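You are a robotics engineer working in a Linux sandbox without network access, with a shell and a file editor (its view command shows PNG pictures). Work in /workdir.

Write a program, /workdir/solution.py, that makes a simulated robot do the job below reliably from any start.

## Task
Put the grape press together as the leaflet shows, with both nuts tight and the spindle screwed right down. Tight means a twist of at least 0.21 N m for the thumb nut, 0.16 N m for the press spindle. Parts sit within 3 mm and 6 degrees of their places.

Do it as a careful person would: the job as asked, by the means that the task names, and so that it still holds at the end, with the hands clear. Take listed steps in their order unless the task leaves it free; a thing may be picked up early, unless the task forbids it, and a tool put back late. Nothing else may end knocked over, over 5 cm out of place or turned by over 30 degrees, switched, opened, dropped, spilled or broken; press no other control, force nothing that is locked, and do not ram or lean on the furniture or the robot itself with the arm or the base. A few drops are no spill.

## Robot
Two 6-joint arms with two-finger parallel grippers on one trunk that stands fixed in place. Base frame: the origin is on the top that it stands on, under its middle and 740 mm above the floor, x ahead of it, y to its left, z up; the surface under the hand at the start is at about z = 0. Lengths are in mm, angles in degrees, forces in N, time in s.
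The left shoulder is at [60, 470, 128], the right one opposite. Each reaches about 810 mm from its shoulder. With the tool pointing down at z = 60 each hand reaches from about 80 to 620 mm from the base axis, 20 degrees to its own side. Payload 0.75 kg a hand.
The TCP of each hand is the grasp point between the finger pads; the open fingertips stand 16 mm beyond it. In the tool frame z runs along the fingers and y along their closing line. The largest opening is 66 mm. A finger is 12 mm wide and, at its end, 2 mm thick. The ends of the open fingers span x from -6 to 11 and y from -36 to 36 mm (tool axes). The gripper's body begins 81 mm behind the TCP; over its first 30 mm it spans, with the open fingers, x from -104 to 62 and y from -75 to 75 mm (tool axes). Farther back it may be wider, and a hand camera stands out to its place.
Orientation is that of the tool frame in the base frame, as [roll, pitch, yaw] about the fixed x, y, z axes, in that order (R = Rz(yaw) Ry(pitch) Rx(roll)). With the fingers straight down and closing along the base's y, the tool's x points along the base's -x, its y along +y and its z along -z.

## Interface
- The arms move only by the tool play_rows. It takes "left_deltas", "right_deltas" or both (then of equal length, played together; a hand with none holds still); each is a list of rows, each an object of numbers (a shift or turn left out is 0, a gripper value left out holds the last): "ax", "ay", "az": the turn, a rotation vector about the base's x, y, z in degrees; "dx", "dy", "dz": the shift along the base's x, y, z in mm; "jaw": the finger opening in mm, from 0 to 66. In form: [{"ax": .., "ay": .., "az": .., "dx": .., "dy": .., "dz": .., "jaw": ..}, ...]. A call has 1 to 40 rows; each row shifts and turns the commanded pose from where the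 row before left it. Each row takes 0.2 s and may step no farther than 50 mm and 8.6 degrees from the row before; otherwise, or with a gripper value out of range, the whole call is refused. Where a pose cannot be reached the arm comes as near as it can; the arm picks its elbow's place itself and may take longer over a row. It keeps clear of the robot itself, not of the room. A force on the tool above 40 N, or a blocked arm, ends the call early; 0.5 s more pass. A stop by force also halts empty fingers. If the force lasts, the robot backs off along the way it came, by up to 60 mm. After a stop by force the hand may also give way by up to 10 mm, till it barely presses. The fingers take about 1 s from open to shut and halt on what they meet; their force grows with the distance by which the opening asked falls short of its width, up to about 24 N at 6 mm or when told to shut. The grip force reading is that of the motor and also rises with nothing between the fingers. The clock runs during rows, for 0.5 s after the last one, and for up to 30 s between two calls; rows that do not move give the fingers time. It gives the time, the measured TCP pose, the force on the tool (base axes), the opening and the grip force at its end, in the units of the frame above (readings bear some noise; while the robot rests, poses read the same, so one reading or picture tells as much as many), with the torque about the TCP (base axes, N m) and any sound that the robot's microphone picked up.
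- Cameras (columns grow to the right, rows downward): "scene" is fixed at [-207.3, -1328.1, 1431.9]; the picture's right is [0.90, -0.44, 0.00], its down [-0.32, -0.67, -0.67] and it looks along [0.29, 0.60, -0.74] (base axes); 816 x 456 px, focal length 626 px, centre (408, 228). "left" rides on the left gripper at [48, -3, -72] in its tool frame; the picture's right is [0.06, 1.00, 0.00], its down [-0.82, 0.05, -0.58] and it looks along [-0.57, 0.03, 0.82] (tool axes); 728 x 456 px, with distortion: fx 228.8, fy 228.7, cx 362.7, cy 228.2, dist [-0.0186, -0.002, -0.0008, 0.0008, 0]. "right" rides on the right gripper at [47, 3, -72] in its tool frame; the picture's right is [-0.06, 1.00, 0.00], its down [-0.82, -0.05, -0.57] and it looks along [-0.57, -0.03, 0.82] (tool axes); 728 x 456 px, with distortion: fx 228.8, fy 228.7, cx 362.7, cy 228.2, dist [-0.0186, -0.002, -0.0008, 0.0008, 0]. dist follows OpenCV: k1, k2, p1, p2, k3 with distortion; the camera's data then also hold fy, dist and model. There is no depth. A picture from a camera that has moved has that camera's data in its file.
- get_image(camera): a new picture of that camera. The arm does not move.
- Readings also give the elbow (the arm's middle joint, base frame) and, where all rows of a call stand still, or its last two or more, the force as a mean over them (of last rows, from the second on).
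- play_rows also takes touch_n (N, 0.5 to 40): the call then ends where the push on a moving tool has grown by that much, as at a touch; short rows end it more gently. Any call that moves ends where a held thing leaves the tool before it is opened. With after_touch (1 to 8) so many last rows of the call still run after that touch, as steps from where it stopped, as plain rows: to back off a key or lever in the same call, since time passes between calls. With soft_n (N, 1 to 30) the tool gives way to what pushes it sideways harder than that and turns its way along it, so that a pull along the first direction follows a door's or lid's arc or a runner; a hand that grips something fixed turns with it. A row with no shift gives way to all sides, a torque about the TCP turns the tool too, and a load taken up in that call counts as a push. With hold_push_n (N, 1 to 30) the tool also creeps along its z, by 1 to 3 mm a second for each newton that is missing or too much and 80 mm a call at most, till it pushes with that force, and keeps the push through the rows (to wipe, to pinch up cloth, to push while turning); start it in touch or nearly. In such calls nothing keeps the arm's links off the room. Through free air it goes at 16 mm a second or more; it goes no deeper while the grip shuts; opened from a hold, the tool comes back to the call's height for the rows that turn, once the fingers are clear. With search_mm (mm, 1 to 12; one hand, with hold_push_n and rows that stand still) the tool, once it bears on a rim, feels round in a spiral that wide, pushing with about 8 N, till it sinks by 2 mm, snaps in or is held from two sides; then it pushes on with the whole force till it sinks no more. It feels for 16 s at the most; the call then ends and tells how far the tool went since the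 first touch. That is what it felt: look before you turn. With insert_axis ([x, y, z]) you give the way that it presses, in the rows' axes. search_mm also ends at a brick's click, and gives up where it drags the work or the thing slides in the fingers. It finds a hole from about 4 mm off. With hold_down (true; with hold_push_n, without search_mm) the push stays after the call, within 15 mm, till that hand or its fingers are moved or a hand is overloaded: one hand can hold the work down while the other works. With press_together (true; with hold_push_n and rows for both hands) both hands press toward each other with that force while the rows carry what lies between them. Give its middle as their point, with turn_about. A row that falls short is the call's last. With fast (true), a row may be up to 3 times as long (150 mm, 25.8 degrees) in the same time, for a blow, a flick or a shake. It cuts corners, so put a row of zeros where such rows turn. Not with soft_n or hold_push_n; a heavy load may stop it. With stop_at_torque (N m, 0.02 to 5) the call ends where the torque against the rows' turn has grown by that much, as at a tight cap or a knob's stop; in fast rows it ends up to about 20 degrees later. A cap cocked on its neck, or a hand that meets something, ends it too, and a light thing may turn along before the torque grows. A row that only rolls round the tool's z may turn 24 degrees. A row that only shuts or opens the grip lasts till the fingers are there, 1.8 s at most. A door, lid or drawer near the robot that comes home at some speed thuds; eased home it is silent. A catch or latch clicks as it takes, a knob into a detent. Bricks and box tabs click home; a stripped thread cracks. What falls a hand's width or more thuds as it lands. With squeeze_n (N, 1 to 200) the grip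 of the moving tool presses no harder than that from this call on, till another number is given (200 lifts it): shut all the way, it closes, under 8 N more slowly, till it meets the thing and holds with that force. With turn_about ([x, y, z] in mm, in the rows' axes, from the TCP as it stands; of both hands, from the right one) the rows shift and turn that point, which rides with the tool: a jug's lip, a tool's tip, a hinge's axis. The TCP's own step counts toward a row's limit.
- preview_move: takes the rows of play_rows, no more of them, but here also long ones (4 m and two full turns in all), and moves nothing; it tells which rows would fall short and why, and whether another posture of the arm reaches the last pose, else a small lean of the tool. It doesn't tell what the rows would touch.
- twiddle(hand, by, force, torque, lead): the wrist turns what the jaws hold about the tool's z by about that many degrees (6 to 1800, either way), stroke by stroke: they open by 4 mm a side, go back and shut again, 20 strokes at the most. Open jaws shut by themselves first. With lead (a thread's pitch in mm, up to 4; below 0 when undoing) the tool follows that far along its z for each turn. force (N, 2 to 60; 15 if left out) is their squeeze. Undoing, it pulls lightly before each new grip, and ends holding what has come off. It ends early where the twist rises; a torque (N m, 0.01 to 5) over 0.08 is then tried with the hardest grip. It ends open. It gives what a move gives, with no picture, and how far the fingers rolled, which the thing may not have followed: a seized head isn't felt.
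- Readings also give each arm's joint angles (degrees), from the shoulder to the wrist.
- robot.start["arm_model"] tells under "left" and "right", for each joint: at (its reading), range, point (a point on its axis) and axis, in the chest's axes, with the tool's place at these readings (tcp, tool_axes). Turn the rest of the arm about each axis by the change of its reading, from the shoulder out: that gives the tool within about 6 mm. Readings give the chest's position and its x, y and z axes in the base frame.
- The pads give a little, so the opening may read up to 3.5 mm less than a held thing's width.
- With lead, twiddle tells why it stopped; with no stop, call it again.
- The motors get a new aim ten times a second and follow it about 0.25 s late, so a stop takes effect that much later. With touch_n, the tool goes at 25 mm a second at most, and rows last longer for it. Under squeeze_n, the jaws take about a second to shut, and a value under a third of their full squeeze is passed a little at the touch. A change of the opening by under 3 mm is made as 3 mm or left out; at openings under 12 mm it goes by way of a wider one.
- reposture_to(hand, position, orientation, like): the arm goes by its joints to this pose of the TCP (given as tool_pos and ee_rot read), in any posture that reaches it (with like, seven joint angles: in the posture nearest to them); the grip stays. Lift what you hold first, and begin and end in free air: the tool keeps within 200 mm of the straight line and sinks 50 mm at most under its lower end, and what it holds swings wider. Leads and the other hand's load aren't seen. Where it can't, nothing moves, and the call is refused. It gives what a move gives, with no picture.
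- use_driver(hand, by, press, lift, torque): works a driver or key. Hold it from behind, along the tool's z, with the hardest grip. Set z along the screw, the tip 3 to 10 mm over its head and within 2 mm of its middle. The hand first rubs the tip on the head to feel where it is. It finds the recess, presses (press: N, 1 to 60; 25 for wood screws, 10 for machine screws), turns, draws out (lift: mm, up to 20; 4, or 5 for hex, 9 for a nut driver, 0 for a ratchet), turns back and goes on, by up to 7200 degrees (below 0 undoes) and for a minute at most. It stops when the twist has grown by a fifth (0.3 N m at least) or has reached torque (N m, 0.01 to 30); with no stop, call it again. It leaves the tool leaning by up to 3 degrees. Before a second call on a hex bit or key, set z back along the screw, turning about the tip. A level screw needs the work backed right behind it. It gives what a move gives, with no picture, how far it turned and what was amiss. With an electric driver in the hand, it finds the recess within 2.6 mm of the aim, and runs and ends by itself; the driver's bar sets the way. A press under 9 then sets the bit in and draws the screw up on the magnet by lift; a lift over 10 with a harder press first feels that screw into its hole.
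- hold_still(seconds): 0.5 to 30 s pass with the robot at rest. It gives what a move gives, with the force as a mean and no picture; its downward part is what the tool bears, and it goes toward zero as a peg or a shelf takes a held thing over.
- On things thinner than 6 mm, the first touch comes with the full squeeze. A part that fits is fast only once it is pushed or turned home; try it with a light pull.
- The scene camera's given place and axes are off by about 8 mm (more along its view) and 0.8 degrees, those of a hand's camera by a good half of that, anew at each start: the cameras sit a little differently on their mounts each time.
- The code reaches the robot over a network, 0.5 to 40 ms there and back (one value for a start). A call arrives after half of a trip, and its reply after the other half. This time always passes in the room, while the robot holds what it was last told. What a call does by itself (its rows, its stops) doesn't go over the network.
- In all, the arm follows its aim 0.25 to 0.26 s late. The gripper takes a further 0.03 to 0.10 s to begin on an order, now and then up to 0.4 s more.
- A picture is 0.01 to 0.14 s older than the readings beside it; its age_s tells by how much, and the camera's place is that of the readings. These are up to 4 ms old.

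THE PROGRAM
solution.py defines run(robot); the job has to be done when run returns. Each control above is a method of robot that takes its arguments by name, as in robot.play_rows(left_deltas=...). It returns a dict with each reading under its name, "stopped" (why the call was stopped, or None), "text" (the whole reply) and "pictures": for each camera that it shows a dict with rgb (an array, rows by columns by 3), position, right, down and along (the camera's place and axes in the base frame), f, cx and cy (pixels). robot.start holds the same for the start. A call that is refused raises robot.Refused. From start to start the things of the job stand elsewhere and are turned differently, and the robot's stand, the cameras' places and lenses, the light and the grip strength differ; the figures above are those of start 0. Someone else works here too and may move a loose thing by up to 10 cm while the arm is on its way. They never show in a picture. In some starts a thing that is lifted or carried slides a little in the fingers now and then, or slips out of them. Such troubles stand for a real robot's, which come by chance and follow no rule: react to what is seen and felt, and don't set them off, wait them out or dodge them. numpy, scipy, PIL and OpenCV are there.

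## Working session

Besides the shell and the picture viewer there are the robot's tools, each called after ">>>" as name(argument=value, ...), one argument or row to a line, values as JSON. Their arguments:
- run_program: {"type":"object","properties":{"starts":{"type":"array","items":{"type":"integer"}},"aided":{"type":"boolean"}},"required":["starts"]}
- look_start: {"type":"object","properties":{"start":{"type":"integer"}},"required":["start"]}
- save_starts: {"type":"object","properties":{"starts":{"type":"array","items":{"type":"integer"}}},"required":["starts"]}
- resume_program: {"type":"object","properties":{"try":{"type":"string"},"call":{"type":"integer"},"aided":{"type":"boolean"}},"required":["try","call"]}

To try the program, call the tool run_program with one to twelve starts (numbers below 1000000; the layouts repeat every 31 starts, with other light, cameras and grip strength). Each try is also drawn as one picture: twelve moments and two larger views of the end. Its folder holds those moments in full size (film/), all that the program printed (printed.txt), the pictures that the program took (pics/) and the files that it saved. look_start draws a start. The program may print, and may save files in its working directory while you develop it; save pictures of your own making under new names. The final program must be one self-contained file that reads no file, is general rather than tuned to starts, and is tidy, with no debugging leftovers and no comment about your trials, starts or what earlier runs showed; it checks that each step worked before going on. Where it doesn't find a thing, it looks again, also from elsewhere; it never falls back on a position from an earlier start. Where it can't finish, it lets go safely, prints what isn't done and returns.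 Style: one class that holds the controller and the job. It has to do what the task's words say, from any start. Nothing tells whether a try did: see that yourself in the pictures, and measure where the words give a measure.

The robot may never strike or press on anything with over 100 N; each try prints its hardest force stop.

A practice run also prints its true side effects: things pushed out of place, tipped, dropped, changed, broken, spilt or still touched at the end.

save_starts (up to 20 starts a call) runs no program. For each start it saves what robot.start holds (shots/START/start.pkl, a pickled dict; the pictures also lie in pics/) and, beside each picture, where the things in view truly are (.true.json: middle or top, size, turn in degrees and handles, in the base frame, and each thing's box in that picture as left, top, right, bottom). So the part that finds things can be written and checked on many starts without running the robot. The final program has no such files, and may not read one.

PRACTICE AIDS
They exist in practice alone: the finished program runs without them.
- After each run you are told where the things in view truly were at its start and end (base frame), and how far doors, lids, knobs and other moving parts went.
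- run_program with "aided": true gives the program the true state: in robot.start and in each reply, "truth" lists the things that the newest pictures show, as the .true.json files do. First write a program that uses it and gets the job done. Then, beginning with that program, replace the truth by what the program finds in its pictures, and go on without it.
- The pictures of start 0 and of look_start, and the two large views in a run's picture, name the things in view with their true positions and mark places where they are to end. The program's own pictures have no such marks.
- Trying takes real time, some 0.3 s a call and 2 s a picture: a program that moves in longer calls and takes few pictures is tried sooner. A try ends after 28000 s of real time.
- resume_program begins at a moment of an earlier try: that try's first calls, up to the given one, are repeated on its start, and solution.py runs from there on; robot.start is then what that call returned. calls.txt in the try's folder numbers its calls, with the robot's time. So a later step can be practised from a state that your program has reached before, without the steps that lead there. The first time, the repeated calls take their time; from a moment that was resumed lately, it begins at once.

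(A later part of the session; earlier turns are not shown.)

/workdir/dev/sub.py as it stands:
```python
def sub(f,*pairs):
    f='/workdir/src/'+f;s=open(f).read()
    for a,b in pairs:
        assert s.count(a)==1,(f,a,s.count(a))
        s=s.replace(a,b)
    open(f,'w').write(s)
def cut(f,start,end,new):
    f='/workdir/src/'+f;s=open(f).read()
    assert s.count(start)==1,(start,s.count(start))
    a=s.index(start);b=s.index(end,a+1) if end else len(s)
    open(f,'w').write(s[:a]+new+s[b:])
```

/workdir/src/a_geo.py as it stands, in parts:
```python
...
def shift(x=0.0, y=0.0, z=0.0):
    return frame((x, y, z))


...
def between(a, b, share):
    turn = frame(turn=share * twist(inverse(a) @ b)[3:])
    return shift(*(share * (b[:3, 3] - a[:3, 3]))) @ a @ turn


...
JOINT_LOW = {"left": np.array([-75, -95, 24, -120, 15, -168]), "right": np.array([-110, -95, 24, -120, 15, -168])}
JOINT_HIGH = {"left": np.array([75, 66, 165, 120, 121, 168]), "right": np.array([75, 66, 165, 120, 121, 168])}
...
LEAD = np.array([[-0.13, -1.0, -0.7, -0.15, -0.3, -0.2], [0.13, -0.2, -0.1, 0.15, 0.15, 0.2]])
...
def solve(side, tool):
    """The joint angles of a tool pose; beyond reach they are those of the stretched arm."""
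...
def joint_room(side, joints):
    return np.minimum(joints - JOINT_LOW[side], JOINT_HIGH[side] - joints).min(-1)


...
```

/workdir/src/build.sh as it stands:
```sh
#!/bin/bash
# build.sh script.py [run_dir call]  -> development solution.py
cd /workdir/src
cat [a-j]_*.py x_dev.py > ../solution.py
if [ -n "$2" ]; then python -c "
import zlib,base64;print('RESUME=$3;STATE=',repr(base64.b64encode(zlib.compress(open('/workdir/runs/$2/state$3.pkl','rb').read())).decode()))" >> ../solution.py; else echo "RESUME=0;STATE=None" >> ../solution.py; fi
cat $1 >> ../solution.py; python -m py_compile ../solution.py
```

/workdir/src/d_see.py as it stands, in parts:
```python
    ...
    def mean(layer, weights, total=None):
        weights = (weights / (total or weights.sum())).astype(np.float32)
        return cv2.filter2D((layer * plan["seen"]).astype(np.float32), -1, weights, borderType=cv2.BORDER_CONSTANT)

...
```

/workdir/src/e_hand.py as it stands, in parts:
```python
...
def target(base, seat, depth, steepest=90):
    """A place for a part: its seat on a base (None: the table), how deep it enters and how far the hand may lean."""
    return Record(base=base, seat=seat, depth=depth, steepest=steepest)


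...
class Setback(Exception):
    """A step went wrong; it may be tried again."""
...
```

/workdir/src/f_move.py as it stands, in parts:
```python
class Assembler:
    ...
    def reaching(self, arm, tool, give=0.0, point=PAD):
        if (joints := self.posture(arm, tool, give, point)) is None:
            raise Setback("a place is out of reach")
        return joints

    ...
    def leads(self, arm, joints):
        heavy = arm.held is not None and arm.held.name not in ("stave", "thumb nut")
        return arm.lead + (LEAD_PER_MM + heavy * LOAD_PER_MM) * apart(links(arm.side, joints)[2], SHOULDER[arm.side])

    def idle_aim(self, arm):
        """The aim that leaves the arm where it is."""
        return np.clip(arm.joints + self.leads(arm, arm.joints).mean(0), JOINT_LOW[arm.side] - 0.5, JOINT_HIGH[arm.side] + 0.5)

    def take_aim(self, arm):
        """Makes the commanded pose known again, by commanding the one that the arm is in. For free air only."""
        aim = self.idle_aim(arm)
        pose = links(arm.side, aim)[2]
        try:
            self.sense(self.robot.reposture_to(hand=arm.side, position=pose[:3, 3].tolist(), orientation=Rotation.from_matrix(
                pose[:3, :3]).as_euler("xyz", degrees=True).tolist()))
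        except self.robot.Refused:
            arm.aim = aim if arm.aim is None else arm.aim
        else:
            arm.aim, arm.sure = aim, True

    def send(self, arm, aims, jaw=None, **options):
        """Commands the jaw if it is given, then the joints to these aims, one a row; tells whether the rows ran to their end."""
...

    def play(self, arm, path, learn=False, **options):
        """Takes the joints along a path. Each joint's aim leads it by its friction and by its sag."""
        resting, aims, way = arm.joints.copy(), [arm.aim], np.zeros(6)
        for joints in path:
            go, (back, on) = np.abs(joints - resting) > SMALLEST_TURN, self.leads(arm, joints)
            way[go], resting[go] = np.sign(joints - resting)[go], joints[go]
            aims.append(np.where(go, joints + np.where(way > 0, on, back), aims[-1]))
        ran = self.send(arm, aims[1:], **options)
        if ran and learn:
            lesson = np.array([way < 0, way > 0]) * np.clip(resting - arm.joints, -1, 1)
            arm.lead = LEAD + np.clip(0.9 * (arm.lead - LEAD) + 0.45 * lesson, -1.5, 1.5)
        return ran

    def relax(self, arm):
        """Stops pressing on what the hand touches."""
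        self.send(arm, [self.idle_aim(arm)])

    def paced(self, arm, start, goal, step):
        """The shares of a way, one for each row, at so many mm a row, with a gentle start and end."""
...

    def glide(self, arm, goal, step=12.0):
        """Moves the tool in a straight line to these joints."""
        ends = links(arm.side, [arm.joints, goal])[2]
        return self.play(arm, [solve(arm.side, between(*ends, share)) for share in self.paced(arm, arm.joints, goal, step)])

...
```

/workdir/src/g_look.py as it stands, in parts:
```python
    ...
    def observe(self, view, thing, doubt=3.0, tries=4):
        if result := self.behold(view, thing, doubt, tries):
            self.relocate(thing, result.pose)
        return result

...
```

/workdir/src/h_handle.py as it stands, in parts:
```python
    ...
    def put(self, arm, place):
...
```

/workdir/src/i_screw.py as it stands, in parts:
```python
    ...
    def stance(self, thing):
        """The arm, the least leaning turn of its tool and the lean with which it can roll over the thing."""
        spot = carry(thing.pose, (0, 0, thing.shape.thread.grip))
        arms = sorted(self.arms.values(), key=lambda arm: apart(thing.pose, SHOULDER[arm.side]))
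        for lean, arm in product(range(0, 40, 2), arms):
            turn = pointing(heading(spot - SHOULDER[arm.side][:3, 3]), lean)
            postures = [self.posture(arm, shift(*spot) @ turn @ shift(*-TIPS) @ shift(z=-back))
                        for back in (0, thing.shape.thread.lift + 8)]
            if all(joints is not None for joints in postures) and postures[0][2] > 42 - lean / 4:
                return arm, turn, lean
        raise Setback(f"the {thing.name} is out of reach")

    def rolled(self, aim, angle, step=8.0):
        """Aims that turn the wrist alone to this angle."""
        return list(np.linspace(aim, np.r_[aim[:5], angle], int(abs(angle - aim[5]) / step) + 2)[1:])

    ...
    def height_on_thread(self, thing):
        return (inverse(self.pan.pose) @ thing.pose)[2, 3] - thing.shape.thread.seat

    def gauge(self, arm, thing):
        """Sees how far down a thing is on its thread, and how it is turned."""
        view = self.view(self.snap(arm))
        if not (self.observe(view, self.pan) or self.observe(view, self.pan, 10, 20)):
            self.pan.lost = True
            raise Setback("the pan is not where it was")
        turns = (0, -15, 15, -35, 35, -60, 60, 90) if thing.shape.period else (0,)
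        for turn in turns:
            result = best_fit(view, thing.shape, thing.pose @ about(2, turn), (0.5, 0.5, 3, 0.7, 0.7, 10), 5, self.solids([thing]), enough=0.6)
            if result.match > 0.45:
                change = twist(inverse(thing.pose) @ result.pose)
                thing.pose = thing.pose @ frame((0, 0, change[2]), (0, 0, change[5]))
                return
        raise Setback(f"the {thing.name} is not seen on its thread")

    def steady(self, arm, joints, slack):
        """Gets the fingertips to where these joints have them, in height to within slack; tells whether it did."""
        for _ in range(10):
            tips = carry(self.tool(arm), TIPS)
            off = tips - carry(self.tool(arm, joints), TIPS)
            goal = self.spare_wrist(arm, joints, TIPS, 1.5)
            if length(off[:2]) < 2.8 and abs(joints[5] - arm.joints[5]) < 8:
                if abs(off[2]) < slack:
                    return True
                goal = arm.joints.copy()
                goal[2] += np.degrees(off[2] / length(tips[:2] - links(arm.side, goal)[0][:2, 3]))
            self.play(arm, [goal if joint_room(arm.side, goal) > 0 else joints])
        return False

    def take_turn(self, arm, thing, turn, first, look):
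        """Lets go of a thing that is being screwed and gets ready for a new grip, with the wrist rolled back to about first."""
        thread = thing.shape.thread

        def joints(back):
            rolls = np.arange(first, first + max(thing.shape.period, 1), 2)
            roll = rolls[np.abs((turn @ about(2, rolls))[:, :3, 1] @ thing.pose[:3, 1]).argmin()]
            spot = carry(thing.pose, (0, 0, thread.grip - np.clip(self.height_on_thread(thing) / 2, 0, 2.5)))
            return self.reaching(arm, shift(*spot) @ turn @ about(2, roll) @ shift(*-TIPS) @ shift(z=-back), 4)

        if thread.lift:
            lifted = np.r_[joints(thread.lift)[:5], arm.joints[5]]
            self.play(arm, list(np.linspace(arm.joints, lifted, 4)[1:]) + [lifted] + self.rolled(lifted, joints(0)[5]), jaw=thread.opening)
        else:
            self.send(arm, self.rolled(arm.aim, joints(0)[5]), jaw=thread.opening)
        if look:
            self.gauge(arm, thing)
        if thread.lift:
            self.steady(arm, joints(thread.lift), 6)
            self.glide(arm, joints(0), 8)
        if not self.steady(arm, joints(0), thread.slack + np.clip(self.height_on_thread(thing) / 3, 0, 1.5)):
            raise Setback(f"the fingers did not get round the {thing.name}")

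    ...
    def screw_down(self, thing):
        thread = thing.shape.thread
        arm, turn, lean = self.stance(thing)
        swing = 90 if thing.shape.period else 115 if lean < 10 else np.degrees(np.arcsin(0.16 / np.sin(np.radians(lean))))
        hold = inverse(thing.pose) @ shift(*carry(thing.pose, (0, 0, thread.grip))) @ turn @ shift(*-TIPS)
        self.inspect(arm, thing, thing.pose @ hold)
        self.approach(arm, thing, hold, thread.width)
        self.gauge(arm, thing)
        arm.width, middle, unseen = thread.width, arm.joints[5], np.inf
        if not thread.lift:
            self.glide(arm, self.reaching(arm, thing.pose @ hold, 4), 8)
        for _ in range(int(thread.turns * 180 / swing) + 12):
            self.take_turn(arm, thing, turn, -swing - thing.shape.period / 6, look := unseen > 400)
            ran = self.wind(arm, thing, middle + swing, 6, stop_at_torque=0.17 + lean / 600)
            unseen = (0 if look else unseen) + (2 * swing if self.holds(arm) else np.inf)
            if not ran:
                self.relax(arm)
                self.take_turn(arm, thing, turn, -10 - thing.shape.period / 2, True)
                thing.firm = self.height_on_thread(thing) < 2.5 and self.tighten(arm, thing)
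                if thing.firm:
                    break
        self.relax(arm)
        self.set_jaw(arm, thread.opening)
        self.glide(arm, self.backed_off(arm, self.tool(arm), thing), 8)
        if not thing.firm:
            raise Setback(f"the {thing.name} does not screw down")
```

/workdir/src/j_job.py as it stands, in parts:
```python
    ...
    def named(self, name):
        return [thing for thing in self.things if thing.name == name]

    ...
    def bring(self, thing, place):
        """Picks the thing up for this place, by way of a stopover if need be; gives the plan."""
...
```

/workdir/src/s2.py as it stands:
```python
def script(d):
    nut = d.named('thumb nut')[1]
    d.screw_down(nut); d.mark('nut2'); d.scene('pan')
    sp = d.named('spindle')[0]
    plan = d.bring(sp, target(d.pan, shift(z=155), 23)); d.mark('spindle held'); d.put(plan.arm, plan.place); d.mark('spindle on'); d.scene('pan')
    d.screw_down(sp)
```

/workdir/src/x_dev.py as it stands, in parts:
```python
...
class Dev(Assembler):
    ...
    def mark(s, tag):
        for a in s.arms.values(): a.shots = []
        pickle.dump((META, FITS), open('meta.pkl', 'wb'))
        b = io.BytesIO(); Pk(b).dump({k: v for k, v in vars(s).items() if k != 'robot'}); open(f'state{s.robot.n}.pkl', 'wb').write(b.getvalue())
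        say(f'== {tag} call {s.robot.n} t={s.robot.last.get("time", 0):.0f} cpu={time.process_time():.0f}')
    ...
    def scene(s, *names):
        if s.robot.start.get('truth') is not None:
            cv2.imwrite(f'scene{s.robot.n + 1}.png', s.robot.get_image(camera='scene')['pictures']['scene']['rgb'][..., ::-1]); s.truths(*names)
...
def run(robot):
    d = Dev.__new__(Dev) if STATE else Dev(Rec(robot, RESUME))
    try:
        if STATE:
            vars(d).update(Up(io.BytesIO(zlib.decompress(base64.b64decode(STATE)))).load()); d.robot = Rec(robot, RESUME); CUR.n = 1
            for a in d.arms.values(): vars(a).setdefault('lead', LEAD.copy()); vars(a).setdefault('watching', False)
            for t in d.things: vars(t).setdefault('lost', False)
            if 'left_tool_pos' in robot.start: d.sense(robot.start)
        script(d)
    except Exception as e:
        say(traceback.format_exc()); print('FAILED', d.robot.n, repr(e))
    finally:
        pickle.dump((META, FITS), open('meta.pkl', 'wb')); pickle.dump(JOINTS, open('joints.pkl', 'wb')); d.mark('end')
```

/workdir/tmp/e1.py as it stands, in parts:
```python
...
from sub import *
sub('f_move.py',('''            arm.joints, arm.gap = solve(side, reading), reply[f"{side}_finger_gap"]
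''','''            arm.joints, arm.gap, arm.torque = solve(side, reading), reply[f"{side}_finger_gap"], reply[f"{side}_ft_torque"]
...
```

```bash
cd /workdir; grep -E 'wind|gauge|stance|==' runs/032_start0/log.txt | cut -c1-170 | tail -48; tail -n 45 runs/032_start0/trace.txt | cut -c1-200
```

```text
658 stance right 14
667   gauge [-114.6    0.8  176.3] change [0.5 2.1]
670   gauge [-114.6    0.9  177.4] change [-1.5  2. ]
672   wind -42>40 True twist 0.13 tips [-117.8    3.9  180.8] F [-3.1, -7.0, 0.6] T [-0.14, -0.21, 0.07] g 27.7
677   wind -42>41 True twist 0.10 tips [-116.7    2.3  183. ] F [4.9, 4.9, 2.7] T [-0.2, -0.18, 0.04] g 27.7
679   wind -41>40 True twist 0.13 tips [-116.6    2.1  183.3] F [6.2, 6.0, 3.5] T [-0.23, -0.14, 0.07] g 27.7
681   wind -41>40 True twist 0.15 tips [-116.4    1.9  183.1] F [-2.4, -4.4, 0.4] T [-0.09, -0.3, 0.08] g 27.7
684   wind -42>41 True twist 0.10 tips [-116.3    0.6  181.9] F [-2.1, -2.7, -1.5] T [0.01, -0.32, 0.04] g 27.7
686   gauge [-114.6    0.9  176.4] change [0.6 3. ]
687   wind -42>40 True twist 0.10 tips [-116.4    0.5  182.9] F [7.1, 9.4, 4.0] T [-0.37, -0.06, 0.04] g 27.7
689   wind -42>40 True twist 0.06 tips [-116.3    0.7  184.5] F [0.2, -1.5, 0.3] T [-0.05, -0.2, 0.01] g 27.5
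692   wind -42>40 True twist 0.09 tips [-115.8   -2.6  179.5] F [0.0, 4.1, 0.7] T [-0.47, 0.07, 0.04] g 27.5
694   wind -41>40 True twist 0.10 tips [-115.9   -2.4  179.1] F [-5.8, -7.9, -3.4] T [-0.2, -0.07, 0.06] g 27.5
697   wind -42>40 True twist 0.12 tips [-116.9    0.5  177.3] F [-4.6, -6.1, 0.7] T [-0.51, 0.0, 0.05] g 27.7
699   gauge [-114.6    0.8  174.5] change [-0.5 -2.1]
700   wind -42>41 True twist 0.09 tips [-117.6    1.6  175.3] F [0.4, 1.1, 1.0] T [-0.33, 0.04, 0.05] g 27.5
706   wind -42>40 True twist 0.08 tips [-116.6    2.3  181.5] F [3.1, 4.8, 1.4] T [-0.05, -0.17, 0.04] g 27.7
708   wind -42>41 True twist 0.10 tips [-116.4    2.4  184.2] F [3.7, 3.3, 3.0] T [-0.11, -0.1, 0.07] g 27.5
711   wind -42>40 True twist 0.10 tips [-115.6   -1.2  181.3] F [-0.9, 0.6, 0.6] T [-0.31, -0.09, 0.04] g 27.7
713   wind -42>40 True twist 0.12 tips [-115.5   -1.3  180.3] F [2.2, 4.5, 0.1] T [-0.27, -0.18, 0.05] g 27.7
715   gauge [-114.6    0.8  172.7] change [-0.1  0.6]
717   wind -42>40 True twist 0.09 tips [-117.3    3.6  176.1] F [-10.3, -13.3, -1.7] T [-0.07, -0.3, 0.03] g 27.7
722   wind -42>41 True twist 0.06 tips [-116.2    4.2  184.9] F [2.5, 2.0, -2.9] T [-0.09, -0.1, 0.03] g 26.8
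725   wind -42>21 False twist -0.04 tips [-116.6    1.1  173.3] F [3.0, 4.4, 2.8] T [-0.14, 0.14, -0.04] g 27.3
728   gauge [-114.6    0.8  171.8] change [-0.7  0.8]
== end call 738 t=1172 cpu=4
691 play_ r 1 d [-1.1 -1.5 -5.1 -0.7  0.5  0. ] p [389.  -10.2 194. ] q [ 54.4  36.3  43.3  -0.1  87.5 -41.8] F [7.5, 10.0, 4.7] T [-0.23, 0.17, 0.01] g 39.6 0.1 
692 play_ r 15 d [  0.    0.    0.   12.3  17.  -80.2] p [387.8  -9.2 194.2] q [54.6 36.4 43.  -0.2 87.8 40.3] F [0.0, 4.1, 0.7] T [-0.47, 0.07, 0.04] g 27.5 24.0 
693 play_ r 12 d [  0.    0.    0.  -12.4 -17.   80.2] p [388.6  -9.7 192.8] q [ 54.5  36.4  43.3  -0.1  87.5 -41.4] F [-6.4, -8.0, -6.1] T [0.23, -0.1, -0.02] g 39.6 0.0 
694 play_ r 15 d [  0.    0.    0.   12.3  17.  -80.2] p [388.   -9.1 193.8] q [54.6 36.5 43.  -0.1 87.7 40.5] F [-5.8, -7.9, -3.4] T [-0.2, -0.07, 0.06] g 27.5 24.1 
695 play_ r 12 d [  0.    0.    0.  -12.4 -17.   80.2] p [388.4  -9.7 192.9] q [ 54.5  36.5  43.2  -0.1  87.5 -41.4] F [2.5, 3.5, 1.0] T [0.06, -0.01, 0.0] g 39.6 0.0 
696 play_ r 1 d [ 5.4  3.  -7.6 -0.1  0.1 -0.3] p [390.9  -9.5 193.3] q [ 54.3  36.5  43.2  -0.1  87.2 -41.7] F [-4.9, -6.5, -1.8] T [-0.27, 0.19, -0.04] g 39.6 0.1 
697 play_ r 15 d [  0.    0.    0.   12.3  16.8 -80.2] p [391.   -8.3 192. ] q [54.4 37.3 41.8 -0.1 88.  40.2] F [-4.6, -6.1, 0.7] T [-0.51, 0.0, 0.05] g 27.7 24.0 
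698 play_ r 12 d [  0.    0.    0.  -12.3 -16.8  80.2] p [393.2  -7.3 191.7] q [ 54.3  37.4  42.   -0.2  87.4 -41.5] F [3.9, 6.4, 4.9] T [-0.2, 0.21, 0.01] g 39.6 0.0 
700 play_ r 15 d [  0.    0.    0.   12.3  16.8 -80.2] p [392.6  -7.4 190.1] q [54.4 37.6 41.7 -0.2 87.9 40.6] F [0.4, 1.1, 1.0] T [-0.33, 0.04, 0.05] g 27.5 24.2 
701 play_ r 12 d [  0.    0.    0.  -12.3 -16.8  80.2] p [393.3  -7.3 189.9] q [ 54.3  37.6  41.8  -0.2  87.6 -41.5] F [3.6, 5.1, 2.6] T [-0.16, 0.15, 0.04] g 40.5 0.1 
702 play_ r 1 d [ 2.1  2.9  9.9  1.3 -1.   0. ] p [395.5  -4.8 197.2] q [ 54.3  37.7  40.5  -0.2  87.6 -41.8] F [-8.6, -10.1, -7.6] T [0.15, -0.08, -0.01] g 40.7 0.9 
703 play_ r 1 d [-5.9 -3.9  4.9 -0.2  0.2  0.2] p [392.2  -7.5 190.4] q [ 54.4  37.3  42.3  -0.2  87.2 -41.7] F [11.9, 16.4, 6.2] T [-0.22, 0.17, 0.03] g 40.5 0.1 
704 play_ r 1 d [ 1.2  1.7  6.   0.8 -0.6  0. ] p [392.9  -6.1 197.6] q [ 54.4  37.2  41.1  -0.1  87.7 -41.8] F [5.0, 5.8, -0.1] T [-0.08, 0.05, -0.01] g 40.5 0.1 
705 play_ r 1 d [-0.9 -1.2 -4.4 -0.6  0.4  0. ] p [392.1  -6.3 195.7] q [ 54.5  37.1  41.6  -0.2  87.6 -41.8] F [7.2, 8.8, 3.1] T [0.16, -0.01, 0.02] g 40.5 0.1 
706 play_ r 15 d [  0.    0.    0.   13.5  18.7 -79.6] p [393.   -8.6 196.2] q [54.3 36.8 42.1 -0.4 87.5 40.4] F [3.1, 4.8, 1.4] T [-0.05, -0.17, 0.04] g 27.7 23.8 
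707 play_ r 12 d [  0.    0.    0.  -13.5 -18.7  79.6] p [391.2  -7.2 196.3] q [ 54.5  36.8  42.1  -0.2  87.4 -41.6] F [-4.5, -5.4, -6.3] T [0.22, -0.1, -0.01] g 39.6 0.1 
708 play_ r 15 d [  0.    0.    0.   13.5  18.7 -79.6] p [393.   -8.9 198.8] q [54.3 36.6 42.  -0.4 87.5 40.7] F [3.7, 3.3, 3.0] T [-0.11, -0.1, 0.07] g 27.5 24.0 
709 play_ r 12 d [  0.    0.    0.  -13.6 -18.7  79.6] p [391.3  -7.4 200.6] q [ 54.5  36.6  41.8  -0.2  87.6 -41.4] F [-1.8, -2.9, -3.2] T [0.24, -0.13, 0.0] g 40.5 0.1 
710 play_ r 1 d [-1.4 -2.  -6.9 -0.9  0.7  0. ] p [390.2  -8.2 196.4] q [ 54.5  36.5  42.5  -0.1  87.5 -41.8] F [5.4, 9.7, 4.4] T [-0.04, -0.07, -0.02] g 40.5 0.0 
711 play_ r 15 d [  0.    0.    0.   12.6  17.4 -80. ] p [389.5  -9.2 196. ] q [54.5 36.5 42.7 -0.2 87.7 40.3] F [-0.9, 0.6, 0.6] T [-0.31, -0.09, 0.04] g 27.7 23.8 
712 play_ r 12 d [  0.    0.    0.  -12.6 -17.4  80. ] p [389.5  -9.3 194.3] q [ 54.4  36.5  43.   -0.1  87.4 -41.7] F [-1.0, -1.1, -1.6] T [0.13, -0.17, -0.01] g 39.6 0.2 
713 play_ r 15 d [  0.    0.    0.   12.6  17.4 -80. ] p [389.4  -9.4 195. ] q [54.5 36.4 43.1 -0.2 87.4 40.3] F [2.2, 4.5, 0.1] T [-0.27, -0.18, 0.05] g 27.7 24.2 
714 play_ r 12 d [  0.    0.    0.  -12.6 -17.4  80. ] p [388.8  -9.7 195.5] q [ 54.5  36.3  43.    0.   87.6 -41.5] F [-1.5, -1.7, -2.0] T [0.02, 0.01, -0.05] g 39.6 0.0 
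716 play_ r 1 d [  5.8   3.7 -10.4  -0.3   0.2  -0.2] p [392.2  -7.3 193.1] q [ 54.4  37.2  41.9  -0.1  87.5 -41.8] F [-10.0, -13.3, -6.3] T [0.03, 0.1, -0.04] g 39.6 0.1 
717 play_ r 15 d [  0.    0.    0.   12.4  16.9 -80.2] p [394.1  -7.5 191.1] q [54.3 37.8 41.2 -0.3 87.9 40.3] F [-10.3, -13.3, -1.7] T [-0.07, -0.3, 0.03] g 27.7 24.1 
718 play_ r 12 d [  0.    0.    0.  -12.4 -16.9  80.2] p [392.7  -5.5 188. ] q [ 54.4  37.8  41.8   0.1  87.3 -41.4] F [-8.0, -8.6, -3.5] T [0.26, -0.1, -0.03] g 40.0 0.4 
719 play_ r 1 d [ 1.5  2.   6.8  0.9 -0.7  0. ] p [394.4  -4.9 192.5] q [ 54.2  37.8  41.    0.1  87.4 -41.7] F [-7.1, -11.2, -5.5] T [0.07, 0.0, 0.01] g 39.8 0.0 
720 play_ r 1 d [-6.2 -5.   8.  -0.   0.   0.2] p [392.5  -8.2 190. ] q [ 54.2  37.2  42.4   0.1  87.4 -41.7] F [11.7, 16.1, 4.5] T [0.04, -0.01, 0.04] g 39.8 0.1 
721 play_ r 1 d [ 1.6  2.2  7.9  1.1 -0.8  0. ] p [393.1  -7.6 194.7] q [ 54.3  37.1  41.9  -0.2  87.5 -41.9] F [-1.1, -1.6, -3.9] T [-0.03, 0.07, 0.03] g 39.8 0.0 
722 play_ r 15 d [  0.    0.    0.   14.2  19.6 -79.2] p [394.4  -8.9 199.7] q [54.2 36.9 41.3 -0.4 87.8 40.8] F [2.5, 2.0, -2.9] T [-0.09, -0.1, 0.03] g 26.8 24.0 
723 play_ r 12 d [  0.    0.    0.  -14.2 -19.6  79.2] p [393.2  -6.3 202.4] q [ 54.4  36.9  40.9  -0.3  87.6 -41.3] F [7.2, 9.4, 4.6] T [-0.21, 0.19, -0.02] g 39.8 0.0 
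724 play_ r 1 d [ -0.9   0.8 -28.4  -2.7   1.9   0.1] p [390.7  -8.3 192.1] q [ 54.5  36.9  42.6  -0.3  87.5 -41.7] F [2.8, 2.6, 4.1] T [-0.19, 0.21, 0.05] g 39.8 0.1 
725 play_ r 15 d [  0.    0.    0.   11.5  15.8 -80.5] p [391.6  -8.  188.3] q [54.5 37.4 42.5 -0.4 87.5 21. ] F [3.0, 4.4, 2.8] T [-0.14, 0.14, -0.04] g 27.3 24.0 STOP
726 play_ r 1 d [ 0.4 -0.2 15.6  1.4 -1.  -0.1] p [391.7  -8.1 188.3] q [54.5 37.4 42.5 -0.4 87.5 20.8] F [3.8, 4.6, -4.2] T [-0.27, -0.03, -0.03] g 27.1 24.0 
727 play_ r 5 d [ 0.   0.   0.  -4.8 -6.3 30.6] p [392.6  -7.  196.4] q [ 54.2  37.4  41.    0.4  88.1 -11.3] F [8.0, 10.6, 4.6] T [-0.19, 0.13, 0.0] g 40.0 0.0 
729 play_ r 1 d [ 0.4  0.6  1.9  0.3 -0.2  0. ] p [393.   -7.  196.3] q [ 54.1  37.4  41.1   0.5  88.  -11.4] F [-5.0, -5.6, -5.5] T [0.19, -0.21, -0.04] g 40.0 0.0 
730 play_ r 1 d [-0.1 -0.2 -0.5 -0.1  0.1  0. ] p [393.   -7.  196.6] q [ 54.1  37.4  41.1   0.5  88.  -11.4] F [-2.4, -4.9, -5.3] T [0.18, -0.2, -0.03] g 40.0 0.0 
731 play_ r 1 d [ 0.1  0.1  0.4  0.1 -0.   0. ] p [393.   -7.  196.9] q [ 54.1  37.3  41.    0.5  88.  -11.4] F [-2.2, -2.4, -4.3] T [0.18, -0.2, 0.0] g 40.0 0.0 
732 play_ r 1 d [ 0.   0.1  0.2  0.  -0.   0. ] p [392.9  -6.7 197.2] q [ 54.1  37.3  41.    0.5  88.  -11.4] F [1.8, 1.5, -1.0] T [0.09, -0.08, 0.0] g 40.0 0.0 
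733 play_ r 1 d [-0.1 -0.2 -0.6 -0.1  0.1  0. ] p [392.9  -6.7 197.4] q [ 54.1  37.3  41.    0.5  88.  -11.4] F [1.5, 1.4, -1.8] T [0.07, -0.12, 0.0] g 40.0 0.2 
734 play_ r 1 d [ 0.   0.1  0.2  0.  -0.   0. ] p [392.9  -6.7 197.6] q [ 54.1  37.3  41.    0.5  88.  -11.4] F [0.7, 0.9, -0.2] T [0.1, -0.12, -0.03] g 40.0 0.0 
735 play_ r 1 d [ 0.   0.1  0.2  0.  -0.   0. ] p [392.9  -7.  197.7] q [ 54.1  37.3  41.    0.5  88.  -11.4] F [1.2, 1.3, -0.1] T [0.08, -0.12, 0.0] g 40.0 0.0 
736 play_ r 1 d [-0.2 -0.3 -0.8 -0.1  0.1  0. ] p [392.9  -7.  197.9] q [ 54.1  37.3  41.    0.5  88.  -11.4] F [1.5, 2.1, -1.4] T [0.06, -0.05, -0.02] g 40.0 0.1 
737 play_ r 1 d [ 0.1  0.1  0.4  0.1 -0.   0. ] p [392.9  -7.  198. ] q [ 54.1  37.3  41.    0.5  88.  -11.4] F [0.9, 1.9, -1.4] T [0.1, -0.09, -0.02] g 40.0 0.1 
738 play_ r 1 d [0. 0. 0. 0. 0. 0.] p [392.9  -7.  198.2] q [ 54.1  37.3  40.9   0.5  88.  -11.4] F [1.0, 1.5, -1.3] T [0.06, -0.08, 0.03] g 40.0 0.0 
```

```bash
cd /workdir/dev
python - <<'E'
from sub import sub
sub('f_move.py',('''    def idle_aim(self, arm):
        """The aim that leaves the arm where it is."""
        return np.clip(arm.joints + self.leads(arm, arm.joints).mean(0), JOINT_LOW[arm.side] - 0.5, JOINT_HIGH[arm.side] + 0.5)
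''','''    def idle_aim(self, arm, joints):
        """The aim that leaves the arm at rest at these joints."""
        return np.clip(joints + self.leads(arm, joints).mean(0), JOINT_LOW[arm.side] - 0.5, JOINT_HIGH[arm.side] + 0.5)
'''),('aim = self.idle_aim(arm)\n','aim = self.idle_aim(arm, arm.joints)\n'),
('self.send(arm, [self.idle_aim(arm)])','self.send(arm, [self.idle_aim(arm, arm.joints)])'),
('''    def play(self, arm, path, learn=False, **options):
        """Takes the joints along a path. Each joint's aim leads it by its friction and by its sag."""''',
'''    def play(self, arm, path, learn=False, rest=False, **options):
        """Takes the joints along a path. Each joint's aim leads it by its friction and by its sag.

        With learn the leads are bettered by how far the joints fall short; with rest the arm is kept from creeping on."""'''),
('''        ran = self.send(arm, aims[1:], **options)''','''        ran = self.send(arm, aims[1:] + rest * [aims[-1], aims[-1], self.idle_aim(arm, resting)], **options)'''),
('''    def glide(self, arm, goal, step=12.0):''','''    def glide(self, arm, goal, step=12.0, rest=False):'''),
('''        return self.play(arm, [solve(arm.side, between(*ends, share)) for share in self.paced(arm, arm.joints, goal, step)])''',
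'''        return self.play(arm, [solve(arm.side, between(*ends, share)) for share in self.paced(arm, arm.joints, goal, step)], rest=rest)'''))
sub('i_screw.py',('''            self.play(arm, [goal if joint_room(arm.side, goal) > 0 else joints])''','''            self.play(arm, [goal if joint_room(arm.side, goal) > 0 else joints], learn=True, rest=True)'''),
('''            self.glide(arm, joints(0), 8)
        if not''','''            self.glide(arm, joints(0), 8, rest=True)
        if not'''),
('''            self.glide(arm, self.reaching(arm, thing.pose @ hold, 4), 8)''','''            self.glide(arm, self.reaching(arm, thing.pose @ hold, 4), 8, rest=True)'''),
('''step=8.0):''','''step=8.3):'''),
('''middle + swing, 6, stop''','''middle + swing, 8.3 if self.height_on_thread(thing) > 2.5 else 6, stop'''),
('''postures[0][2] > 42 - lean / 4''','''postures[0][2] > 52 - lean / 2'''))
E
cd ../src; python - <<'E'
s=open('x_dev.py').read()
s=s.replace("for a in d.arms.values(): vars(a).setdefault('lead', LEAD.copy());","for a in d.arms.values(): a.lead = LEAD.copy();")
open('x_dev.py','w').write(s)
E
./build.sh s2.py 030_start0 658
```

```text
(no output)
```

>>> resume_program(
  try="030_start0",
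  call=658,
  aided=true,
)

```text
start 0: the program ran to its end; ended at 1176 s after 70 calls; force stops 0; side effects: none; picture: runs/033_start0/film.png
truly, at the start (base frame, mm): grape press pan middle [370.0, -117.0, 94.0], turned -95.0 degrees; drain board middle [478.0, -384.0, 17.0], turned 18.0 degrees; oak stave middle [191.0, 150.0, 51.0], turned -55.0 degrees; oak stave middle [218.0, 112.0, 51.0], turned -55.0 degrees; oak stave middle [244.0, 75.0, 51.0], turned -55.0 degrees; oak stave middle [235.0, 181.0, 51.0], turned -55.0 degrees; oak stave middle [262.0, 143.0, 51.0], turned -55.0 degrees; oak stave middle [288.0, 106.0, 51.0], turned -55.0 degrees; oak stave middle [293.0, -326.0, 51.0], turned -78.0 degrees; oak stave middle [303.0, -370.0, 51.0], turned -78.0 degrees; oak stave middle [313.0, -415.0, 51.0], turned -78.0 degrees; oak stave middle [346.0, -314.0, 51.0], turned -78.0 degrees; oak stave middle [356.0, -359.0, 51.0], turned -78.0 degrees; oak stave middle [366.0, -404.0, 51.0], turned -78.0 degrees; basket hoop middle [458.0, 128.0, 9.0], turned -90.0 degrees; pressing plate middle [428.0, -632.0, 43.0], turned 34.0 degrees
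truly, at the end (base frame, mm): grape press pan middle [370.0, -117.0, 94.0], turned -95.0 degrees; oak stave middle [191.0, 150.0, 51.0], turned -55.0 degrees; oak stave middle [218.0, 112.0, 51.0], turned -55.0 degrees; oak stave middle [244.0, 75.0, 51.0], turned -55.0 degrees; oak stave middle [235.0, 181.0, 51.0], turned -55.0 degrees; oak stave middle [262.0, 143.0, 51.0], turned -55.0 degrees; oak stave middle [288.0, 106.0, 51.0], turned -55.0 degrees; oak stave middle [293.0, -326.0, 51.0], turned -78.0 degrees; oak stave middle [303.0, -370.0, 51.0], turned -78.0 degrees; oak stave middle [313.0, -415.0, 51.0], turned -78.0 degrees; oak stave middle [346.0, -314.0, 51.0], turned -78.0 degrees; oak stave middle [356.0, -359.0, 51.0], turned -78.0 degrees; oak stave middle [366.0, -404.0, 51.0], turned -78.0 degrees; basket hoop middle [458.0, 128.0, 9.0], turned -90.0 degrees; pressing plate middle [381.0, -119.0, 83.0], turned 96.0 degrees; press crossbar middle [381.0, -118.0, 164.0], turned 85.0 degrees
FAILED 728 Setback('the pan is not where it was')
```

```bash
cd /workdir; grep -E 'wind|gauge|stance|==' runs/033_start0/log.txt | cut -c1-170 | tail -48; tail -n 14 runs/033_start0/trace.txt | cut -c1-200; tail -30 runs/033_start0/log.txt | grep fit
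```

```text
658 stance right 16
665   gauge [-114.6    0.7  176.8] change [0.5 3.9]
668   gauge [-114.6    0.7  177.1] change [-1.2 -0.1]
669   wind -36>35 True twist 0.12 tips [-116.9    0.9  183. ] F [5.7, 8.2, 2.6] T [-0.42, 0.03, 0.08] g 27.7
671   wind -36>35 True twist 0.11 tips [-116.8    0.5  182.2] F [7.8, 10.7, 4.9] T [-0.46, 0.02, 0.06] g 29.9
673   wind -35>35 True twist 0.11 tips [-116.3    0.6  183.4] F [0.9, 1.2, 0.3] T [-0.26, 0.02, 0.08] g 27.7
675   wind -35>35 True twist 0.10 tips [-116.4    1.1  184.8] F [-4.1, -4.6, -1.7] T [-0.01, -0.31, 0.03] g 29.7
677   wind -35>35 True twist 0.10 tips [-116.4    0.8  183.8] F [-6.7, -10.0, -8.3] T [0.12, -0.23, 0.06] g 27.7
679   wind -36>34 True twist 0.10 tips [-116.     0.8  185. ] F [-1.8, -2.2, 0.3] T [-0.05, -0.24, 0.04] g 29.7
681   gauge [-114.6    0.7  176.2] change [ 0.4 -1.2]
682   wind -35>35 True twist 0.08 tips [-116.2    0.2  183.5] F [-0.9, -1.1, 0.2] T [-0.26, -0.13, 0.02] g 27.7
686   wind -36>34 True twist 0.12 tips [-116.9    0.4  179.7] F [-1.6, -0.3, 0.1] T [-0.26, -0.19, 0.04] g 29.7
688   wind -36>35 True twist 0.09 tips [-117.     0.3  179. ] F [1.4, 1.8, 0.4] T [-0.28, -0.06, 0.04] g 27.7
690   wind -36>34 True twist 0.09 tips [-116.9    0.8  180. ] F [5.7, 9.1, 5.8] T [-0.44, 0.0, 0.03] g 29.7
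692   wind -36>34 True twist 0.15 tips [-116.9    0.3  178.7] F [7.1, 12.8, 8.8] T [-0.47, -0.02, 0.08] g 27.7
694   wind -35>35 True twist 0.13 tips [-116.7    0.1  180.8] F [4.5, 7.2, 4.8] T [-0.47, 0.08, 0.08] g 29.7
696   gauge [-114.6    0.7  174.9] change [0.2 2. ]
697   wind -36>34 True twist 0.10 tips [-116.7    0.4  181. ] F [-5.7, -7.7, -0.4] T [0.01, -0.23, 0.06] g 27.7
699   wind -35>35 True twist 0.10 tips [-116.7    0.7  180.5] F [-2.6, -3.2, -0.9] T [-0.12, -0.26, 0.03] g 29.7
701   wind -36>35 True twist 0.08 tips [-116.5    0.6  180.8] F [-0.7, -2.4, 0.5] T [-0.21, -0.12, 0.02] g 27.7
703   wind -35>34 True twist 0.16 tips [-116.4    1.1  181.5] F [0.7, 1.1, 3.7] T [-0.38, -0.17, 0.07] g 29.7
705   wind -35>34 True twist 0.11 tips [-116.5    0.4  180.5] F [-5.9, -7.1, 0.2] T [-0.01, -0.26, 0.06] g 27.7
707   wind -36>35 True twist 0.14 tips [-116.4    0.7  181. ] F [3.1, 3.7, 3.7] T [-0.36, -0.11, 0.06] g 29.7
709   gauge [-114.6    0.7  172.2] change [-1.   3.5]
712   wind -35>34 True twist 0.12 tips [-115.4    1.4  181.3] F [-7.9, -11.7, -1.2] T [-0.02, -0.37, 0.04] g 27.5
716   wind -36>35 True twist 0.14 tips [-114.6   -0.4  180.4] F [2.0, 3.3, 2.6] T [-0.24, -0.16, 0.07] g 29.7
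720   wind -36>34 True twist 0.09 tips [-116.2    2.2  178.8] F [-6.9, -9.9, -2.3] T [-0.06, -0.37, 0.0] g 27.7
722   wind -36>35 True twist 0.13 tips [-116.1    2.7  179. ] F [3.4, 2.1, 2.3] T [-0.2, -0.11, 0.08] g 29.7
724   wind -36>35 True twist 0.14 tips [-116.     1.9  177.3] F [1.1, 1.6, 2.3] T [-0.26, -0.08, 0.09] g 27.7
726   wind -36>34 True twist 0.09 tips [-116.3    2.4  178.1] F [2.2, 1.3, 1.5] T [-0.05, -0.19, 0.04] g 29.7
    self.gauge(arm, thing)
  File "solution.py", line 1813, in gauge
    p = thing.pose; super().gauge(arm, thing); say(s.robot.n, '  gauge', (inverse(s.pan.pose) @ thing.pose)[:3, 3], 'change', twist(inverse(p) @ thing.pose)[[2, 5]])
  File "solution.py", line 1464, in gauge
== end call 728 t=1176 cpu=4
714 play_ r 4 d [-0.1 -1.5 -0.3 -0.2  0.2 -0.3] p [390.7  -8.1 197.2] q [ 54.3  35.1  45.2   0.1  84.9 -35.8] F [-9.4, -12.1, -6.2] T [0.18, -0.17, -0.01] g 39.6 0.1 
715 play_ r 4 d [-1.5 -0.8 -1.2 -0.4  0.4  0.2] p [390.7  -9.3 195.1] q [ 54.3  35.1  45.5   0.1  85.  -35.8] F [-5.9, -7.9, -4.7] T [0.18, -0.2, -0.02] g 39.6 0.0 
716 play_ r 13 d [  0.    0.    0.   11.2  15.9 -68.3] p [390.4  -9.3 195.5] q [54.4 35.1 45.4 -0.1 85.1 34.6] F [2.0, 3.3, 2.6] T [-0.24, -0.16, 0.07] g 29.7 23.9 
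717 play_ r 10 d [  0.    0.    0.  -11.2 -15.9  68.3] p [389.8 -10.1 193.8] q [ 54.3  35.1  45.7   0.   85.2 -35.6] F [-1.6, -2.1, -0.6] T [-0.07, 0.0, -0.04] g 39.6 0.0 
718 play_ r 4 d [ 1.8  1.7 -0.6  0.9 -0.7 -0.2] p [390.7  -8.6 188.1] q [ 54.3  34.7  47.6   0.   83.  -35.8] F [0.7, 0.5, -0.5] T [-0.2, 0.18, -0.02] g 39.6 0.1 
719 play_ r 4 d [ 0.5  1.   1.3  0.3 -0.2  0.1] p [392.2  -6.6 194.4] q [ 54.3  34.7  46.5   0.   83.1 -35.8] F [5.8, 8.3, 4.7] T [-0.19, 0.21, 0.01] g 39.6 0.0 
720 play_ r 13 d [  0.    0.    0.   12.2  17.2 -67.8] p [393.   -8.2 193.8] q [54.3 34.6 46.8 -0.2 83.2 34.3] F [-6.9, -9.9, -2.3] T [-0.06, -0.37, 0.0] g 27.7 24.0 
721 play_ r 10 d [  0.    0.    0.  -12.2 -17.3  67.8] p [392.2  -6.8 194.4] q [ 54.3  34.6  46.7   0.1  83.  -35.7] F [2.0, 3.6, 1.4] T [-0.07, 0.05, -0.03] g 39.8 0.0 
722 play_ r 13 d [  0.    0.    0.   12.2  17.3 -67.8] p [393.4  -8.3 194. ] q [54.2 34.6 46.7 -0.2 83.1 34.5] F [3.4, 2.1, 2.3] T [-0.2, -0.11, 0.08] g 29.7 23.9 
723 play_ r 10 d [  0.    0.    0.  -12.2 -17.3  67.8] p [392.1  -7.7 192.5] q [ 54.3  34.6  47.    0.1  83.  -35.6] F [-5.8, -7.5, -5.9] T [0.13, -0.09, -0.01] g 39.8 0.1 
724 play_ r 13 d [  0.    0.    0.   12.2  17.3 -67.8] p [392.7  -8.3 192.3] q [54.3 34.7 46.8 -0.2 83.2 34.5] F [1.1, 1.6, 2.3] T [-0.26, -0.08, 0.09] g 27.7 23.9 
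725 play_ r 10 d [  0.    0.    0.  -12.2 -17.3  67.8] p [391.7  -7.  192.6] q [ 54.3  34.7  46.8   0.2  83.  -35.8] F [-6.7, -7.4, -5.6] T [0.22, -0.09, -0.01] g 39.6 0.0 
726 play_ r 13 d [  0.    0.    0.   12.3  17.3 -67.8] p [393.2  -8.1 193.1] q [54.2 34.7 46.8 -0.1 83.1 34.4] F [2.2, 1.3, 1.5] T [-0.05, -0.19, 0.04] g 29.7 24.5 
727 play_ r 10 d [  0.    0.    0.  -12.2 -17.3  67.8] p [392.2  -7.6 192.7] q [ 54.3  34.7  46.8   0.1  83.1 -35.7] F [-4.7, -5.9, -3.9] T [0.07, -0.02, -0.02] g 39.6 0.1 
    fit 728 group 0.47/0.12 d [ 0.6 -0.8 -0.6  0.4 -0.5  0.2] at [ 387.2 -118.4   -0.6]
    fit 728 group 0.40/0.17 d [-2.9 -2.5  6.8  0.  -0.3 -0.2] at [ 385.8 -114.7    6.8]
```

View /workdir/runs/033_start0/v728.png

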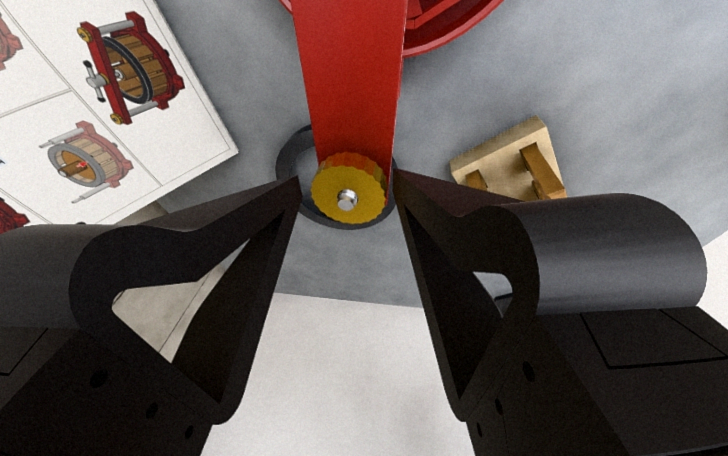

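```bash
cd /workdir/dev; python - <<'E'
from sub import sub
sub('i_screw.py',('''        if not (self.observe(view, self.pan) or self.observe(view, self.pan, 10, 20)):
            self.pan.lost = True
            raise Setback("the pan is not where it was")
''','''        self.observe(view, self.pan, 2)
'''))
E
cd ../src; cat > s2.py <<'E'
def script(d):
    sp = d.named('spindle')[0]
    plan = d.bring(sp, target(d.pan, shift(z=155), 23)); d.mark('spindle held'); d.put(plan.arm, plan.place); d.mark('spindle on'); d.scene('pan')
    d.screw_down(sp); d.mark('spindle'); d.scene('pan')
E
./build.sh s2.py 030_start0 658
```

```text
(no output)
```

>>> resume_program(
  try="030_start0",
  call=658,
  aided=true,
)

```text
start 0: the program ran to its end; ended at 1078 s after 75 calls; force stops 0; side effects: none; picture: runs/034_start0/film.png
truly, at the start (base frame, mm): grape press pan middle [370.0, -117.0, 94.0], turned -95.0 degrees; drain board middle [478.0, -384.0, 17.0], turned 18.0 degrees; oak stave middle [191.0, 150.0, 51.0], turned -55.0 degrees; oak stave middle [218.0, 112.0, 51.0], turned -55.0 degrees; oak stave middle [244.0, 75.0, 51.0], turned -55.0 degrees; oak stave middle [235.0, 181.0, 51.0], turned -55.0 degrees; oak stave middle [262.0, 143.0, 51.0], turned -55.0 degrees; oak stave middle [288.0, 106.0, 51.0], turned -55.0 degrees; oak stave middle [293.0, -326.0, 51.0], turned -78.0 degrees; oak stave middle [303.0, -370.0, 51.0], turned -78.0 degrees; oak stave middle [313.0, -415.0, 51.0], turned -78.0 degrees; oak stave middle [346.0, -314.0, 51.0], turned -78.0 degrees; oak stave middle [356.0, -359.0, 51.0], turned -78.0 degrees; oak stave middle [366.0, -404.0, 51.0], turned -78.0 degrees; basket hoop middle [458.0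, 128.0, 9.0], turned -90.0 degrees; pressing plate middle [428.0, -632.0, 43.0], turned 34.0 degrees
truly, at the end (base frame, mm): grape press pan middle [370.0, -117.0, 94.0], turned -95.0 degrees; oak stave middle [191.0, 150.0, 51.0], turned -55.0 degrees; oak stave middle [218.0, 112.0, 51.0], turned -55.0 degrees; oak stave middle [244.0, 75.0, 51.0], turned -55.0 degrees; oak stave middle [235.0, 181.0, 51.0], turned -55.0 degrees; oak stave middle [262.0, 143.0, 51.0], turned -55.0 degrees; oak stave middle [288.0, 106.0, 51.0], turned -55.0 degrees; oak stave middle [293.0, -326.0, 51.0], turned -78.0 degrees; oak stave middle [303.0, -370.0, 51.0], turned -78.0 degrees; oak stave middle [313.0, -415.0, 51.0], turned -78.0 degrees; oak stave middle [346.0, -314.0, 51.0], turned -78.0 degrees; oak stave middle [356.0, -359.0, 51.0], turned -78.0 degrees; oak stave middle [366.0, -404.0, 51.0], turned -78.0 degrees; basket hoop middle [458.0, 128.0, 9.0], turned -90.0 degrees; pressing plate middle [381.0, -119.0, 83.0], turned 96.0 degrees; press crossbar middle [381.0, -118.0, 164.0], turned 85.0 degrees
FAILED 733 Setback('the spindle is not seen on its thread')
```

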